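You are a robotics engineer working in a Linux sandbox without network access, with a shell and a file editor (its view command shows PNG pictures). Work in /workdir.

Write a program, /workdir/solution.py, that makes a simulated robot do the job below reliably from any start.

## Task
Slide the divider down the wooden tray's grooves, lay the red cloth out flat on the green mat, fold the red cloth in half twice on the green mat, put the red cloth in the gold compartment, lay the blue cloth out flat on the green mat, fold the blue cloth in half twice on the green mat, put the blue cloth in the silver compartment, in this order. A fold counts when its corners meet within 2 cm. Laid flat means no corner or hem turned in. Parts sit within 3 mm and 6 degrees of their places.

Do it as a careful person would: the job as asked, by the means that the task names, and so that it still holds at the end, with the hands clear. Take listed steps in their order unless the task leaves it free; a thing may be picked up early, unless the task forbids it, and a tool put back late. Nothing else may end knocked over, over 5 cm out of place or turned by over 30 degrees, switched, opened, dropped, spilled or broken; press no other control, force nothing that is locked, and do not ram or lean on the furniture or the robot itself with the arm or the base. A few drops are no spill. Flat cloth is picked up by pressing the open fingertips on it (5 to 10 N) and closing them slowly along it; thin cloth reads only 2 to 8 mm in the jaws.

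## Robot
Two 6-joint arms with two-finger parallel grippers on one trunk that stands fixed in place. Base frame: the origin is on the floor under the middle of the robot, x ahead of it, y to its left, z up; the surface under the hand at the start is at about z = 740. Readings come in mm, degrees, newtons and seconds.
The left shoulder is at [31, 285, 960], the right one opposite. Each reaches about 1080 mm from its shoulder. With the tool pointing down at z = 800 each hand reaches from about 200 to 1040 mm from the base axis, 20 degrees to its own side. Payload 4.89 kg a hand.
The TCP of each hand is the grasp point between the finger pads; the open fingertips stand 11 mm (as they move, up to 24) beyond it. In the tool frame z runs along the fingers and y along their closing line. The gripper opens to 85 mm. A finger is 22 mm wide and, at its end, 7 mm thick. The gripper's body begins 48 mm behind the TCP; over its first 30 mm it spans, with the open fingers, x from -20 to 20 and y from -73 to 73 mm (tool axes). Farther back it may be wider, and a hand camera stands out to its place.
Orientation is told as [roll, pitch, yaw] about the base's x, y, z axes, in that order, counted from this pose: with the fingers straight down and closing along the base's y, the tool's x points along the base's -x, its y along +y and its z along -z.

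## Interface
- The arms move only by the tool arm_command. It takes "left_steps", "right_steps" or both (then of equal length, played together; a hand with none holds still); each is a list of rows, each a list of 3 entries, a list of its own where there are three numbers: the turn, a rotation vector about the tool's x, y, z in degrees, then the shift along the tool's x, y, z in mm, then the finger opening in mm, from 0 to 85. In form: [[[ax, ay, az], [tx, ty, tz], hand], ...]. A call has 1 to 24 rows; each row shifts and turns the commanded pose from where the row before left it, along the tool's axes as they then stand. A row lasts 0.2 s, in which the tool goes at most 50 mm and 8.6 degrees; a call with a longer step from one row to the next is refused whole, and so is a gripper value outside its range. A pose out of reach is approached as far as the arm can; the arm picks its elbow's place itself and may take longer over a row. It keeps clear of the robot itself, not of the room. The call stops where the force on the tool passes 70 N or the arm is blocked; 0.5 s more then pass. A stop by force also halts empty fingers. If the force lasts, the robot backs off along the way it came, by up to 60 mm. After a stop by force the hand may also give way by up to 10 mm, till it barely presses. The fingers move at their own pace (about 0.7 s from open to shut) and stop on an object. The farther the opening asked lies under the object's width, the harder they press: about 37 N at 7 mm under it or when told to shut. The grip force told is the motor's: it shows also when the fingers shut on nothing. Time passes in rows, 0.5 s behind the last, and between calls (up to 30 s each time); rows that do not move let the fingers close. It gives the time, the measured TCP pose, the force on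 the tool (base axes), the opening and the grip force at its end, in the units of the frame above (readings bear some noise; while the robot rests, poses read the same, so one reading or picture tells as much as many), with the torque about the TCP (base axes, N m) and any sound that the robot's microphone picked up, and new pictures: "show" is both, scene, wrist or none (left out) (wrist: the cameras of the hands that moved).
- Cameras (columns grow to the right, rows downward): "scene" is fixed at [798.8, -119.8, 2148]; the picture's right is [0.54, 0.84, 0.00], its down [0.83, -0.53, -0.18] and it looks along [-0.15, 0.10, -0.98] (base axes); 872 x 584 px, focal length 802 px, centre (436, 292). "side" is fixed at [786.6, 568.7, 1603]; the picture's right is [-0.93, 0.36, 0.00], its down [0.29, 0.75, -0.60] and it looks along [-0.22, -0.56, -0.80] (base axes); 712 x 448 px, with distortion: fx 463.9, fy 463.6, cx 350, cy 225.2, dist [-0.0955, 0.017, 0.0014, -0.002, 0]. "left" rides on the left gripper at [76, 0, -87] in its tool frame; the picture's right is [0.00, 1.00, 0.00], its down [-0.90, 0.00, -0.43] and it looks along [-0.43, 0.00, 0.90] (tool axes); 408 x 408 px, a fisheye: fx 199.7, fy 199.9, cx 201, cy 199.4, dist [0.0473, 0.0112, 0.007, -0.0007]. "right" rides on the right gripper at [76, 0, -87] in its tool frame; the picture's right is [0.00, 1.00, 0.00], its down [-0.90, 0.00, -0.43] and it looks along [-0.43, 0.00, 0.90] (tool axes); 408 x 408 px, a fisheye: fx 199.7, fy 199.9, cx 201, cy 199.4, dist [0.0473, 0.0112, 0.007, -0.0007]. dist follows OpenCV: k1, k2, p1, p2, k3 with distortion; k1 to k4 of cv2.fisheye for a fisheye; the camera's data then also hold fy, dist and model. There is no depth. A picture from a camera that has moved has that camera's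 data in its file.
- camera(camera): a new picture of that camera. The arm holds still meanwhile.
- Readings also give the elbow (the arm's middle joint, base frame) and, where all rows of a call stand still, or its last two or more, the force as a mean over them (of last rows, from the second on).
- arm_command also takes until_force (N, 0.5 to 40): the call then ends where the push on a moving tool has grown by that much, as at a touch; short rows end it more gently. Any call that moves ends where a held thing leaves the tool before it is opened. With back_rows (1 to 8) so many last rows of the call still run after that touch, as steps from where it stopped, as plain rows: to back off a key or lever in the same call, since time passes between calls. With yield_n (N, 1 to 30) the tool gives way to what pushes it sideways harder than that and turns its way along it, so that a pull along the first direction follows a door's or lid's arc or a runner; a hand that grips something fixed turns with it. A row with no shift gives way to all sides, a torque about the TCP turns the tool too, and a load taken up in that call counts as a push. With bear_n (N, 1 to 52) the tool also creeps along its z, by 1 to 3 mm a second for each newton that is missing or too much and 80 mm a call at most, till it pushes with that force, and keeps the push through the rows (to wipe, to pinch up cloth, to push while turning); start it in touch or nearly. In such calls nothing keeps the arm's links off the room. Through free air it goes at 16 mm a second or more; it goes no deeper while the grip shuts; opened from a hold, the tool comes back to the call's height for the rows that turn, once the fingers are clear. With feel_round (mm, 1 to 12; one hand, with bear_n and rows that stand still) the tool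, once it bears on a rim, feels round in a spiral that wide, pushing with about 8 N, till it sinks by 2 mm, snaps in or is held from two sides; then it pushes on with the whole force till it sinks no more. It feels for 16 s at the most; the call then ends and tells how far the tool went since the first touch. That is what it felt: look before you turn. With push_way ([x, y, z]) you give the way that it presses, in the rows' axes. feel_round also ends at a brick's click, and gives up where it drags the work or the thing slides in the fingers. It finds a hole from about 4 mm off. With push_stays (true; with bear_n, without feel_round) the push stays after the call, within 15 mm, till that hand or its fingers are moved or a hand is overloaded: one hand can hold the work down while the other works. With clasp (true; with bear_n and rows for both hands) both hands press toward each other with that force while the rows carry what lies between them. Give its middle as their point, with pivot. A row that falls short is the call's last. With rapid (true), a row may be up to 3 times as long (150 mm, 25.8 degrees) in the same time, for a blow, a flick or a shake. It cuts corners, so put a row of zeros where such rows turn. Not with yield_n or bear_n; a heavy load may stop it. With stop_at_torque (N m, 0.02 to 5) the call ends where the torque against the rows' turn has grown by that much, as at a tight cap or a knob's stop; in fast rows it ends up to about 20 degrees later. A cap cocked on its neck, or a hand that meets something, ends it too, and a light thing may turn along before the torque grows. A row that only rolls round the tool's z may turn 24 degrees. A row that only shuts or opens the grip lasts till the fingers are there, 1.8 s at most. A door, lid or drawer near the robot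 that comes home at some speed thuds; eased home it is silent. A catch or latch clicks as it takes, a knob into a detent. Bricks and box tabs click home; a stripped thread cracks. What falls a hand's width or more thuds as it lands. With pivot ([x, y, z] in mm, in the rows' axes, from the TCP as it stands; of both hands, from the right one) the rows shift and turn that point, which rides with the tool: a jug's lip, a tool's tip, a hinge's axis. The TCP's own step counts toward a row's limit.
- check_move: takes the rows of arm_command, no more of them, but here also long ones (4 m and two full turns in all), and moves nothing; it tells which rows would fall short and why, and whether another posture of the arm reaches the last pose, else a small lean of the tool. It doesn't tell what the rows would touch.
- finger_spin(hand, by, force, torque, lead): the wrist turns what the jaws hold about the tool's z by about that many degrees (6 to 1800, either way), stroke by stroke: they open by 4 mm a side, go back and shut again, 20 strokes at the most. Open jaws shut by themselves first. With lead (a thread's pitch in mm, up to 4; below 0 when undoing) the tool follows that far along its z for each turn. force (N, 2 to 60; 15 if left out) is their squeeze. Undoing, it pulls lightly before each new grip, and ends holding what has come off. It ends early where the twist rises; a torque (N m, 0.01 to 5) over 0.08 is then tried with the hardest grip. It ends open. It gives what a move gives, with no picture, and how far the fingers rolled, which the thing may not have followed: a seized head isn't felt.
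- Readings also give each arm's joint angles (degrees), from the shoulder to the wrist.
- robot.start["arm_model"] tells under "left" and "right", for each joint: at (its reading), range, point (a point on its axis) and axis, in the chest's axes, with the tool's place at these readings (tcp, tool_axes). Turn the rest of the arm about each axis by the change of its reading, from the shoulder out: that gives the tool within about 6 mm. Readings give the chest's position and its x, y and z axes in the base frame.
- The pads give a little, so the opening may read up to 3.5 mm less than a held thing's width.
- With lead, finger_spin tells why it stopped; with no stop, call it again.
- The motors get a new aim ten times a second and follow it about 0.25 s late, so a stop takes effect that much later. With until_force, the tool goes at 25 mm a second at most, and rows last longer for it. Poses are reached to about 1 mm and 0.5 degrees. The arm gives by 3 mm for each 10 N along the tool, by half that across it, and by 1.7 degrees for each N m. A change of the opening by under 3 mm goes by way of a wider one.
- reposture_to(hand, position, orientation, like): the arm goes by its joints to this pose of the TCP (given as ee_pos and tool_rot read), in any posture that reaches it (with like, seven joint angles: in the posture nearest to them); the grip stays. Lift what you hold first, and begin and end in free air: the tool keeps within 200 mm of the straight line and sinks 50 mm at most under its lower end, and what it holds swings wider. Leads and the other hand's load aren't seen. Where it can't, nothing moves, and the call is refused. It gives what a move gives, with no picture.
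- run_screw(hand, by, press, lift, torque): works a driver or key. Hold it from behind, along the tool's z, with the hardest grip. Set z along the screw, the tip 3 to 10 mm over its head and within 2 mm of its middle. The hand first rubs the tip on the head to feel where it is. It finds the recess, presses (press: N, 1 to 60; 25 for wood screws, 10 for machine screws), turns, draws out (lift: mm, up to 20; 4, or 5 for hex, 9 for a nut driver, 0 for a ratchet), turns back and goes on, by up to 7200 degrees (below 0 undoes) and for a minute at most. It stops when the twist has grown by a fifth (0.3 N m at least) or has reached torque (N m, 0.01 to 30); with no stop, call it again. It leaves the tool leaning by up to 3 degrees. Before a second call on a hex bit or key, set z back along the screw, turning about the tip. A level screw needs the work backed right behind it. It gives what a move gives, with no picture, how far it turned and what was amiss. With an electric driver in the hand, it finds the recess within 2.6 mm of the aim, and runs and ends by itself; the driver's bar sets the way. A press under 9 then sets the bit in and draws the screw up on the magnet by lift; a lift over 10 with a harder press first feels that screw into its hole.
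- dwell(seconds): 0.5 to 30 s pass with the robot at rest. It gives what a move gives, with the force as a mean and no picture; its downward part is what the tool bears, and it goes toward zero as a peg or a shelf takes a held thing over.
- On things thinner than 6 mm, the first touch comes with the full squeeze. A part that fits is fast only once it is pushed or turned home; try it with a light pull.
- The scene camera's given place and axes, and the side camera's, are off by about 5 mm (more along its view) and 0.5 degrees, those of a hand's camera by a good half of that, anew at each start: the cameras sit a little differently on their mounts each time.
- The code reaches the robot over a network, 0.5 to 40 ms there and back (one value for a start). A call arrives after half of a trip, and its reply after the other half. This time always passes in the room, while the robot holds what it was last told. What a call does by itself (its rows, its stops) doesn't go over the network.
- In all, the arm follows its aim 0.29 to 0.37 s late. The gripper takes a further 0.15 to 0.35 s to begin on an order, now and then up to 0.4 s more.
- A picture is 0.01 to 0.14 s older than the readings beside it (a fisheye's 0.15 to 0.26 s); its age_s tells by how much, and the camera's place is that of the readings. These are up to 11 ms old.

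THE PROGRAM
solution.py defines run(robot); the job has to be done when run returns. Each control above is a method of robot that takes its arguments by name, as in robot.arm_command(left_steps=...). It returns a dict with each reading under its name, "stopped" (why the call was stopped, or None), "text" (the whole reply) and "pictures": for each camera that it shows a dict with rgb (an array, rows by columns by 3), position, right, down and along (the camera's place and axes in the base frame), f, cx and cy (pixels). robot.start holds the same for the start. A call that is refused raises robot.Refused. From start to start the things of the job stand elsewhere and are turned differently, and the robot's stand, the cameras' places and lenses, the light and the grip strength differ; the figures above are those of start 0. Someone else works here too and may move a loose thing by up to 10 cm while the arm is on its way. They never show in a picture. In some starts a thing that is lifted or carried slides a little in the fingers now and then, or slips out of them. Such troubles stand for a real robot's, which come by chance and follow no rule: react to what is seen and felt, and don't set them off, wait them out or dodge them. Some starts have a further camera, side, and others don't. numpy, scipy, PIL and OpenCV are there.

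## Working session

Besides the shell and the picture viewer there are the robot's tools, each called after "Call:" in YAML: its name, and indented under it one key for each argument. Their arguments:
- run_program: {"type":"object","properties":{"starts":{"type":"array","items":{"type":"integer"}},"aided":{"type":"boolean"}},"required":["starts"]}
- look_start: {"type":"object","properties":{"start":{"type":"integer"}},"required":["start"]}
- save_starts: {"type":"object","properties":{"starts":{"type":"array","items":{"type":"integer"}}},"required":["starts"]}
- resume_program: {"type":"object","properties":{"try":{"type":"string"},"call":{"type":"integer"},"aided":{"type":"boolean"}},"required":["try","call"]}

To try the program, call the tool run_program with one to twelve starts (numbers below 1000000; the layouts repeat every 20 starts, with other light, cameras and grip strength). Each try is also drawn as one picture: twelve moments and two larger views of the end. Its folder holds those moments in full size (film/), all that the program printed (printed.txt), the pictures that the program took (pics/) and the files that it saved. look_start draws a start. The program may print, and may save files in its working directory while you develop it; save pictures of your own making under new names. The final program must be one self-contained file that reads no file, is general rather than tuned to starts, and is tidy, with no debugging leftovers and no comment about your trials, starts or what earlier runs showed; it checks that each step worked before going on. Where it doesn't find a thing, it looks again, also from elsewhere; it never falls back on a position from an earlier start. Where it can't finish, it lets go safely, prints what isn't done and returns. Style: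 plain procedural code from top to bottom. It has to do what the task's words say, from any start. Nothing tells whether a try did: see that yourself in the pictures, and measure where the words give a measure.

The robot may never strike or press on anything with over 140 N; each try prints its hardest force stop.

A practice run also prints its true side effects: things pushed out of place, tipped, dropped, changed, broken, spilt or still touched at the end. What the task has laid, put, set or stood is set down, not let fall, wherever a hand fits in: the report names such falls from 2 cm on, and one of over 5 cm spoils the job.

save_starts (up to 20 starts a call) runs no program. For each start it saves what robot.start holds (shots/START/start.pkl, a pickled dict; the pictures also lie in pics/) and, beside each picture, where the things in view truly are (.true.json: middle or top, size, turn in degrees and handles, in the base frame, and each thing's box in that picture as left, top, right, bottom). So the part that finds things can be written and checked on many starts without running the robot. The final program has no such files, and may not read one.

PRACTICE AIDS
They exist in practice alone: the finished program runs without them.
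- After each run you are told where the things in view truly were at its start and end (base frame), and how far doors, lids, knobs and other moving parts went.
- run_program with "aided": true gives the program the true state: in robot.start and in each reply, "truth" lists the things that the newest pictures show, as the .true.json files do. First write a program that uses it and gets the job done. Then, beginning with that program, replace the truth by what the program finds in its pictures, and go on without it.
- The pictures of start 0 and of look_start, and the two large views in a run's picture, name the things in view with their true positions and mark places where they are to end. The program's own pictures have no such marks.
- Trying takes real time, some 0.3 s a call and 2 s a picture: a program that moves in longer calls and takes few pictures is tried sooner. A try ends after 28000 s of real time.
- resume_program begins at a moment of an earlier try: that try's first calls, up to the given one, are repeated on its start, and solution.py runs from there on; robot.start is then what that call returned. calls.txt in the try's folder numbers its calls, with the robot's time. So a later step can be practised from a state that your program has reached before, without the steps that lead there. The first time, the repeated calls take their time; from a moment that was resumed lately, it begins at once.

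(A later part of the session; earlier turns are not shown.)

View /workdir/pics/a.png

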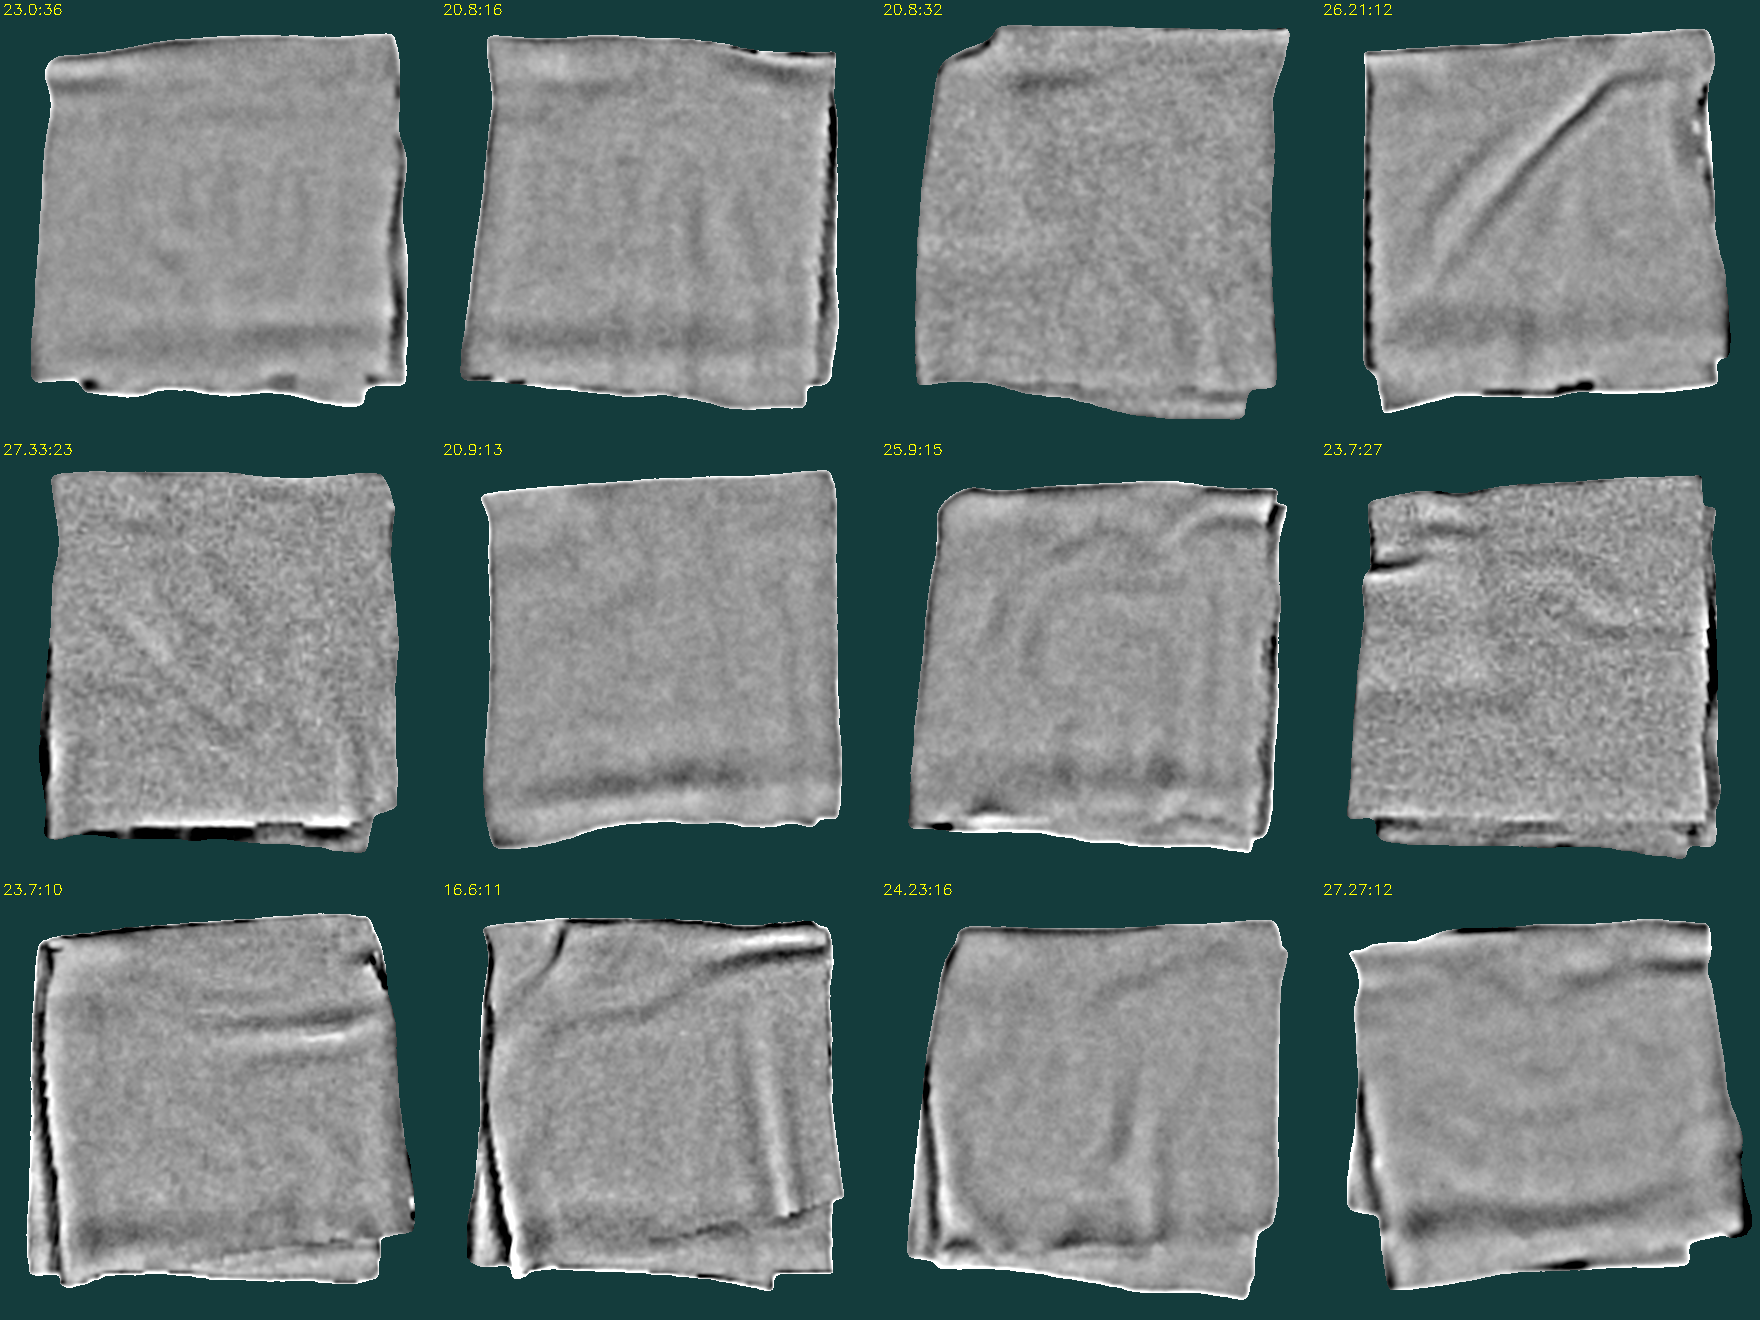

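```bash
cd /workdir; ls; ls src; wc -l src/*.py; cat build.sh; nproc; free -g
```

```text
T.py
__pycache__
big.py
br.py
build.sh
ce.py
cr.py
cu.py
dev
dims.py
ed.py
f2.py
f3.py
fl.py
fo.py
gg.py
gp.py
gs.py
hv.py
hz.py
li.py
ls.py
lv.py
lw.py
mo.py
mock.py
mont.py
ms.py
nc.py
no.py
op.py
pc.py
pics
pk.py
pl.py
pp.py
pr.py
pv.py
pz.py
qd.py
qe.py
qm.py
qv.py
qz.py
reach.py
runs
seg.py
shots
sl.py
solution.py
sq.py
src
st.py
start0
summ.py
sw.py
tb.py
tg.py
tr.py
vm.py
a_base.py
a_base_019.py
b_cloth.py
b_cloth_012.py
b_cloth_013.py
b_cloth_014.py
b_cloth_015.py
b_cloth_015pre.py
b_cloth_016.py
b_cloth_019.py
b_cloth_020.py
b_cloth_021.py
b_cloth_023.py
b_cloth_024.py
b_cloth_025.py
b_cloth_026.py
b_cloth_027.py
c_tray.py
c_tray_015.py
c_tray_019.py
dbg.py
e10.py
e13.py
e15.py
e17.py
e9.py
e_t.py
z_run.py
   361 src/a_base.py
   354 src/a_base_019.py
   741 src/b_cloth.py
   488 src/b_cloth_012.py
   558 src/b_cloth_013.py
   606 src/b_cloth_014.py
   548 src/b_cloth_015.py
   544 src/b_cloth_015pre.py
   556 src/b_cloth_016.py
   596 src/b_cloth_019.py
   628 src/b_cloth_020.py
   639 src/b_cloth_021.py
   662 src/b_cloth_023.py
   723 src/b_cloth_024.py
   733 src/b_cloth_025.py
   746 src/b_cloth_026.py
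   741 src/b_cloth_027.py
   389 src/c_tray.py
   276 src/c_tray_015.py
   375 src/c_tray_019.py
    45 src/dbg.py
    19 src/e10.py
    28 src/e13.py
    29 src/e15.py
    24 src/e17.py
    33 src/e9.py
    20 src/e_t.py
    29 src/z_run.py
 11491 total
#!/bin/bash
cd /workdir/src && cat a_base.py dbg.py "$@" > ../solution.py && python3 -m py_compile ../solution.py && echo built
2
               total        used        free      shared  buff/cache   available
Mem:               3           0           3           0           0           3
Swap:              0           0           0
```

```bash
cd /workdir; cat src/a_base.py src/dbg.py src/z_run.py src/e13.py
```

```text
import re

import cv2
import numpy as np
from scipy.ndimage import gaussian_filter, gaussian_filter1d
from scipy.spatial.transform import Rotation
import time, pickle, traceback  #dbg

HANDS = ('left', 'right')
SIDE = {'left': 1, 'right': -1}
FINGERS_DOWN = np.diag([-1.0, 1.0, -1.0])
TIP = 25.0                      # fingertips beyond the TCP, fingers nearly shut
HALF_FINGER = 11.0
CAMERA_PLACE = np.array([76.0, 0.0, -87.0])
CAMERA_TILT = 25.5
TABLE = 740.0                   # until it has been felt
AHEAD = np.array([650.0, 0.0])

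state = {}


def log(*a):  #dbg
    with open('log.txt', 'a') as f:  #dbg
        print('%6.1f' % state['reply']['clock'], *[short(x) for x in a], file=f)  #dbg


# ---------------------------------------------------------------- geometry

def unit(v):
    return np.asarray(v, float) / np.linalg.norm(v)


def across(v):
    return np.array([-v[1], v[0]])


def at(xy, z):
    return np.array([xy[0], xy[1], z], float)


def heading(degrees):
    return np.array([np.cos(np.radians(degrees)), np.sin(np.radians(degrees))])


def angle_of(v):
    return np.degrees(np.arctan2(v[1], v[0]))


def wrap(degrees, period=360.0, middle=0.0):
    return (degrees - middle + period / 2) % period - period / 2 + middle


def distance(a, b):
    return float(np.linalg.norm(np.asarray(a) - np.asarray(b)))


def tilted(axis, degrees):
    """Turn about a level axis."""
    return Rotation.from_rotvec(np.radians(degrees) * at(axis, 0)).as_matrix()


def yawed(degrees):
    return Rotation.from_euler('z', degrees, degrees=True).as_matrix()


def turned(v, degrees):
    return yawed(degrees)[:2, :2] @ v


def down(yaw):
    """Tool axes with the fingers pointing down."""
    return yawed(yaw) @ FINGERS_DOWN


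def fit_line(points):
    """A point, the direction and the largest deviation of the best line."""
    middle = points.mean(0)
    way = np.linalg.svd(points - middle, full_matrices=False)[2][0]
    if way @ (points[-1] - points[0]) < 0:
        way = -way
    return middle, way, np.abs((points - middle) @ across(way)).max()


def crossing(a, b):
    return a[0] + np.linalg.solve(np.c_[a[1], -b[1]], b[0] - a[0])[0] * a[1]


def area(outline):
    x, y = outline.T
    return 0.5 * np.sum(x * np.roll(y, -1) - y * np.roll(x, -1))


def bounding_box(points):
    """Middle, direction of the long sides, length and width."""
    middle, (a, b), turn = cv2.minAreaRect(points.astype(np.float32))
    return np.array(middle), heading(turn if a >= b else turn + 90), max(a, b), min(a, b)


# ---------------------------------------------------------------- moving

def measured(hand):
    reply = state['reply']
    turn = Rotation.from_euler('xyz', reply[hand + '_tool_rot'], degrees=True).as_matrix()
    return np.array(reply[hand + '_ee_pos'], float), turn @ FINGERS_DOWN


def place_of(hand):
    return state['aim'][hand][0]


def axes_of(hand):
    return state['aim'][hand][1]


def opening_of(hand):
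    return state['reply'][hand + '_opening']


def fill_in(hand, way):
    """A waypoint is (place, axes, opening); None keeps the value before it."""
    last = (*state['aim'][hand], state['grip'][hand])
    full = [last]
    for point in way:
        last = tuple(old if new is None else new for old, new in zip(last, point))
        full.append(last)
    return full


def rows_needed(a, b, step):
    turn = np.degrees(Rotation.from_matrix(a[1].T @ b[1]).magnitude())
    return max(1, int(np.ceil(max(distance(a[0], b[0]) / step, turn / 8.4))))


def rows_between(a, b, count):
    axes = a[1]
    turn = Rotation.from_matrix(axes.T @ b[1]).as_rotvec() / count
    shift = (np.asarray(b[0], float) - a[0]) / count
    rows = []
    for _ in range(count):
        rows.append([np.degrees(turn).tolist(), (axes.T @ shift).tolist(), float(b[2])])
        axes = axes @ Rotation.from_rotvec(turn).as_matrix()
    return rows


def move(ways, step=48.0, rest=0, **options):
    """Takes the hands together through their waypoints and returns why it stopped, or None."""
    full = {h: fill_in(h, list(way) + [(None, None, None)] * rest) for h, way in ways.items()}
    rows, legs = {h: [] for h in ways}, []
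    for leg in range(len(next(iter(full.values()))) - 1):
        count = max(rows_needed(way[leg], way[leg + 1], step) for way in full.values())
        legs += [leg] * count
        for h, way in full.items():
            rows[h] += rows_between(way[leg], way[leg + 1], count)
    t0 = time.time()  #dbg
    for first in range(0, len(legs), 24):
        reply = state['reply'] = state['robot'].arm_command(
            **{h + '_steps': r[first:first + 24] for h, r in rows.items()}, **options)
        if reply['stopped'] or 'out of reach' in reply['text']:
            break
    if reply.get('truth'): state['truth'] = reply['truth']  #dbg
    extra = [l for l in reply['text'].splitlines() if not l.startswith(('left_', 'right_', 'chest', 'clock', 'left joints', 'right joints'))]  #dbg
    log('move', len(legs), 'real %.0f' % (time.time() - t0), *['| %s e%s p%s r%s f%s o%s g%s' % (h[0], np.round(measured(h)[0] - full[h][-1][0]).astype(int).tolist(), np.round(reply[h + '_ee_pos'], 1).tolist(), np.round(reply[h + '_tool_rot']).astype(int).tolist(), np.round(reply[h + '_wrist_force']).astype(int).tolist(), reply[h + '_opening'], round(reply[h + '_gripper_force'])) for h in ways], *(['EXTRA'] + extra if extra else []))  #dbg
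    row = re.search(r'stopped in row (\d+)', reply['text'])
    leg = legs[min(first + int(row.group(1)), len(legs)) - 1] if row else legs[-1]
    for h, way in full.items():
        place, axes, state['grip'][h] = way[leg + 1]
        if reply['stopped'] or 'out of reach' in reply['text']:
            place, axes = measured(h)
        state['aim'][h] = (np.asarray(place, float), axes)
    if 'bear_n' in options:
        state['aim'] = {h: (measured(h)[0], axes_of(h)) for h in HANDS}
    if reply['stopped'] and 'left the tool' in reply['text']:
        move({h: way[leg + 1:] for h, way in full.items()}, step, **options)
        return 'slipped'
    return reply['stopped'] or ('out of reach' if 'out of reach' in reply['text'] else None)


def settle(ways, **options):
    """A move through free air, after which the poses are counted from the measured ones."""
    stopped = move(ways, rest=1, **options)
    state['aim'].update({h: measured(h) for h in ways})
    return stopped


def shifted(hand, xy=(0, 0), z=0.0, opening=None):
    return place_of(hand) + at(xy, z), None, opening


def parked(hand):
    return [520.0, 420.0 * SIDE[hand], 1000.0], down(-45 * SIDE[hand]), None


def other(hand):
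    return 'right' if hand == 'left' else 'left'


def let_go():
    """Sets down whatever the hands hold, opens them and takes them clear."""
    holding = [h for h in HANDS if state['grip'][h] == 0 and opening_of(h) > 0.8]
    if holding:
        move({h: [(at(place_of(h), state['z'] + TIP + 15), None, None)] for h in holding}, step=5, until_force=5)
        move({h: [(None, None, 20)] for h in holding}, rest=1)
    move({h: [(at(place_of(h), max(place_of(h)[2], state['z'] + 130)), None, None)] for h in HANDS})
    move({h: [(None, None, 85), (None, None, 85), parked(h)] for h in HANDS})


# ---------------------------------------------------------------- pictures

def project(picture, points):
    d = np.asarray(points, float) - picture['position']
    x, y, z = d @ picture['right'], d @ picture['down'], d @ picture['along']
    if picture.get('model') == 'fisheye':
        r = np.maximum(np.hypot(x, y), 1e-9)
        t = np.arctan2(r, z)
        k = picture['dist']
        scale = t * (1 + k[0] * t**2 + k[1] * t**4 + k[2] * t**6 + k[3] * t**8) / r
    else:
        scale = 1 / z
    u = picture['cx'] + picture['f'] * x * scale
    v = picture['cy'] + picture.get('fy', picture['f']) * y * scale
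    return np.stack([u, v], -1)


def sample(picture, points):
    """The picture's colours at a grid of points in the base frame."""
    uv = project(picture, points).astype(np.float32)
    return cv2.remap(picture['rgb'], uv[..., 0], uv[..., 1], cv2.INTER_CUBIC).astype(np.float32)


def plane_view(picture, middle, way, along, aside, height):
    """A level plane this high over the mat, with rows along way and columns across it."""
    xy = middle + along[:, None, None] * way + aside[None, :, None] * across(way)
    return sample(picture, np.dstack([xy, np.full(xy.shape[:2], state['z'] + height)]))


def top_view(picture, middle, half, height):
    """1 mm a pixel, rows along x and columns along y."""
    steps = np.arange(-half, half + 1.0)
    return plane_view(picture, middle, heading(0), steps, steps, height)


def outlines(mask, middle, least):
    """Outlines of the patches in a top view, anticlockwise in steps of 1 mm."""
    mask = cv2.morphologyEx(mask.astype(np.uint8), cv2.MORPH_OPEN, np.ones((3, 3), np.uint8))
    found = []
    for contour in cv2.findContours(mask, cv2.RETR_EXTERNAL, cv2.CHAIN_APPROX_NONE)[0]:
        if cv2.contourArea(contour) < least:
            continue
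        points = contour[:, 0, ::-1] - len(mask) // 2 + np.asarray(middle, float)
        points = gaussian_filter1d(points if area(points) > 0 else points[::-1], 1.2, axis=0, mode='wrap')
        points = np.vstack([points, points[:1]])
        run = np.r_[0, np.cumsum(np.linalg.norm(np.diff(points, axis=0), axis=1))]
        steps = np.arange(0, run[-1])
        found.append(np.c_[np.interp(steps, run, points[:, 0]), np.interp(steps, run, points[:, 1])])
    return found


def coloured(picture, view, colour):
    """Where a view shows this colour."""
    r, g, b = cv2.split(cv2.GaussianBlur(view, (0, 0), 0.8) * picture['balance'])
    total = r + g + b + 25
    if colour == 'red':
        return (r - np.maximum(g, b) > 0.13 * total) & (g - b < 0.25 * (r - g))
    if colour == 'blue':
        return (b - g > 0.035 * total) & (b - r > 0.11 * total)
    if colour == 'dark wood':
        return (r - b > 0.05 * total) & (g - b > 0.11 * (r - b)) & (g - b < 0.41 * (r - b))
    if colour == 'green':
        return (g - b > 0.015 * total) & (g - r > 0.07 * total)
    return (r - b > np.maximum(0.06 * total, 11)) & (g - b > 0.25 * (r - g)) & (r - g > 0.015 * total)


def tool_frame(picture):
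    sin, cos = np.sin(np.radians(CAMERA_TILT)), np.cos(np.radians(CAMERA_TILT))
    x = -cos * picture['down'] - sin * picture['along']
    z = -sin * picture['down'] + cos * picture['along']
    axes = np.column_stack([x, picture['right'], z])
    return picture['position'] - axes @ CAMERA_PLACE, axes


def white_balance(picture):
    """Gains that turn the pale parts of a wide view grey."""
    pixels = picture['rgb'].reshape(-1, 3).astype(np.float32)
    bright = pixels.max(1)
    pale = pixels[(bright > 80) & (bright < 250) & (bright - pixels.min(1) < 0.22 * bright)]
    white = np.median(pale, 0) if len(pale) > 500 else np.ones(3)
    return (white.mean() / white).astype(np.float32)


def snap(camera):
    reply = state['robot'].camera(camera=camera)
    if reply.get('truth'): state['truth'] = reply['truth']  #dbg
    picture = dict(reply['pictures'][camera])
    for key in ('position', 'right', 'down', 'along'):
        picture[key] = np.array(picture[key], float)
    if camera not in state['balance'] or picture['position'][2] > state['z'] + 260:
        state['balance'][camera] = white_balance(picture)
    picture['balance'] = state['balance'][camera]
    if camera in state['mount']:
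        picture['position'] += tool_frame(picture)[1] @ state['mount'][camera]
    return picture


def view_from(hand, xy, height, yaw=0.0):
    move({hand: [(at(xy, state['z'] + height), down(yaw), 85)], other(hand): [parked(other(hand))]}, rest=2)
    return snap(hand)


def search(finder, *what):
    """Looks over the table from one place after another until the finder has an answer."""
    for hand, y in (('left', 0), ('right', -200), ('left', 250), ('scene', 0)):
        if hand == 'scene':
            move({h: [parked(h)] for h in HANDS})
        picture = snap(hand) if hand == 'scene' else view_from(hand, AHEAD + [45, y], 350)
        found = finder(picture, *what)
        save(picture, 'search_' + finder.__name__)  #dbg
        log('SEARCH', finder.__name__, hand, y, found if found is None or len(found) < 5 else found.mean(0))  #dbg
        if found is not None:
            return found
    return None


def mount_error(picture):
    """How far a hand camera sits off its given place, judged by where it sees the open fingertips."""
    place, axes = tool_frame(picture)
    steps = np.arange(-12, 12.1, 0.2)
    normals, offsets = [], []
    for sign in (1, -1):
        tip = np.array([9.1, sign * 46.0, 9.6])
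        y, z = np.meshgrid(tip[1] + steps, tip[2] + steps)
        grey = sample(picture, place + np.stack([np.full_like(y, tip[0]), y, z], -1) @ axes.T)[..., 1]
        finger, ground = np.percentile(grey[:30], 15), np.median(grey[-10:])
        dark = grey < 0.4 * finger + 0.6 * ground
        wide = np.nonzero(dark.sum(1) > 17)[0]
        if ground < finger + 25 or not len(wide) or not 20 < wide.max() < len(steps) - 12:
            return None
        seen = tip + [0, steps[dark[wide.max() - 8]].mean(), steps[wide.max()]]
        ray = unit(seen - CAMERA_PLACE)
        normals.append(np.eye(3) - np.outer(ray, ray))
        offsets.append(normals[-1] @ (tip - CAMERA_PLACE))
    error = np.linalg.lstsq(np.vstack(normals), np.concatenate(offsets), rcond=None)[0]
    return error if np.linalg.norm(error) < 10 else None


def calibrate(hand):
    """Holds the open fingers over the plain mat to find the hand camera's true place."""
    for yaw in (-45, -90, 0):
        error = mount_error(view_from(hand, state['mat'], 110, yaw * SIDE[hand]))
        log('MOUNT', hand, error)  #dbg
        if error is not None:
            state['mount'][hand] = error
            return


def begin(robot):
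    state.update(robot=robot, reply=robot.start, z=TABLE, mount={}, balance={}, dice=np.random.default_rng(0))
    state['aim'] = {h: measured(h) for h in HANDS}
    state['grip'] = {h: 85.0 for h in HANDS}
    state['truth'] = robot.start.get('truth') or []  #dbg


IDS = {(530.2, 182.0): 0, (530.0, 182.6): 1, (558.9, 203.3): 2, (680.9, 247.4): 3, (683.3, 234.6): 4, (526.0, 194.1): 5, (579.3, 181.5): 6, (397.5, 591.0): 7, (559.1, 234.7): 8, (583.7, 130.8): 9, (514.0, 223.3): 10, (542.5, 141.5): 11}  #dbg
def which(robot):  #dbg
    p = robot.start['left_ee_pos']  #dbg
    return IDS[min(IDS, key=lambda k: abs(k[0] - p[0]) + abs(k[1] - p[1]))]  #dbg
def truth(name):  #dbg
    return next((t for t in state['truth'] if t['name'] == name), None)  #dbg
def keep(picture, xy, colour, outline, tag, marks=()):  #dbg
    n = state['n'] = state.get('n', 0) + 1  #dbg
    t = truth(colour + ' cloth')  #dbg
    pickle.dump(dict(pic=picture, xy=xy, colour=colour, truth=t, tag=tag), open('v%02d.pkl' % n, 'wb'))  #dbg
    im = top_view(picture, xy, 280, 2)[:, :, ::-1].astype(np.uint8).copy()  #dbg
    for q in marks:  #dbg
        cv2.circle(im, tuple(int(v) for v in (q - xy + 280)[::-1]), 6, (0, 255, 255), 1)  #dbg
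    cv2.putText(im, '%s %s' % (tag, '%.0f' % (t['top_z'] - 741) if t else ''), (100, 92), 0, 1.0, (0, 255, 255), 2)  #dbg
    cv2.imwrite('v%02d.png' % n, im)  #dbg
    log('LOOK', n, tag, *(['area', area(outline), 'box', np.array(bounding_box(outline)[2:]), 'mid', bounding_box(outline)[0]] if outline is not None else []), *(['top', t['top_z']] if t else []))  #dbg
def film(hands, tag):  #dbg
    for h in hands:  #dbg
        pic = snap(h)  #dbg
        im = cv2.resize(pic['rgb'][140:270, 136:266, ::-1], (200, 200), interpolation=cv2.INTER_CUBIC)  #dbg
        im = (255 * (im / 255.0) ** 0.7).astype(np.uint8)  #dbg
        cv2.putText(im, '%s %s %.1f' % (h[0], tag, opening_of(h)), (2, 12), 0, 0.45, (0, 255, 255), 1)  #dbg
        n = state['c'] = state.get('c', 0) + 1  #dbg
        cv2.imwrite('c%02d_%s_%s.png' % (n, tag, h), im)  #dbg
def short(x):  #dbg
    if isinstance(x, (tuple, list)): return [short(y) for y in x]  #dbg
    return np.round(x, 3 if np.abs(x).max() <= 1 else 1).tolist() if isinstance(x, (np.ndarray, float, np.floating)) else x  #dbg
def save(picture, tag):  #dbg
    n = state['s'] = state.get('s', 0) + 1  #dbg
    pickle.dump(dict(pic=picture, z=state['z'], truth=state['truth']), open('s%02d_%s.pkl' % (n, tag), 'wb'))  #dbg
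def variant(name, *choices):  #dbg
    if 'rng' not in state: state['rng'] = np.random.default_rng(int(abs(sum(state['robot'].start['left_ee_pos']) + sum(state['robot'].start['right_ee_pos'])) * 1000))  #dbg
    c = choices[state['rng'].integers(len(choices))]  #dbg
    log('VARIANT', name, c)  #dbg
    return c  #dbg
def budget():  #dbg
    if state['reply']['clock'] > BUDGET: raise RuntimeError('budget')  #dbg
BUDGET = 950  #dbg
def closeup(xy, direction, lean, height, tag, off=22):  #dbg
    axes = tilted(across(heading(direction)), lean) @ down(direction - 180)  #dbg
    pose = tip_pose(xy + heading(direction) * off, height, axes, 85)  #dbg
    move({'left': [(pose[0] + [0, 0, 25], axes, 85), pose], 'right': [parked('right')] * 2}, rest=2)  #dbg
    n = state['q'] = state.get('q', 0) + 1  #dbg
    pickle.dump(dict(pic=snap('left'), xy=xy, direction=direction, lean=lean, look=state['n'], z=state['z']), open('q%03d_%s.pkl' % (n, tag), 'wb'))  #dbg
    move({'left': [shifted('left', z=30)]})  #dbg


def get_ready():
    """Finds the mat and the tray, and checks the hand cameras."""
    state['mat'] = search(mat_in)
    if state['mat'] is None:
        return False
    for hand in ('right', 'left'):
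        calibrate(hand)
    feel_mat()
    return locate_tray()


def run(robot):
    begin(robot)
    steps = [('finding the mat and the tray', get_ready, ()),
             ('sliding the divider down its grooves', fit_divider, ()),
             ('folding the red cloth and putting it in the gold compartment', pack, ('red', -1)),
             ('folding the blue cloth and putting it in the silver compartment', pack, ('blue', 1))]
    try:
        while steps and steps[0][1](*steps[0][2]):
            steps.pop(0)
    except robot.Refused as refusal:
        print('The robot refused a move:', refusal)
    except Exception:  #dbg
        log(traceback.format_exc())  #dbg
    let_go()
    for name, _, _ in steps:
        print('Not done:', name)


def get_ready():
    """Finds the mat and the tray, and checks the hand cameras."""
    state['mat'] = search(mat_in)
    if state['mat'] is None:
        return False
    for hand in ('right', 'left'):
        calibrate(hand)
    feel_mat()
    return locate_tray()


def run(robot):
    begin(robot)
    steps = [('finding the mat and the tray', get_ready, ()),
             ('folding the red cloth and putting it in the gold compartment', pack, ('red', -1)),
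             ('folding the blue cloth and putting it in the silver compartment', pack, ('blue', 1))]
    try:
        while steps and steps[0][1](*steps[0][2]):
            steps.pop(0)
    except robot.Refused as refusal:
        print('The robot refused a move:', refusal)
    except Exception:  #dbg
        log(traceback.format_exc())  #dbg
    let_go()
    for name, _, _ in steps:
        print('Not done:', name)
```

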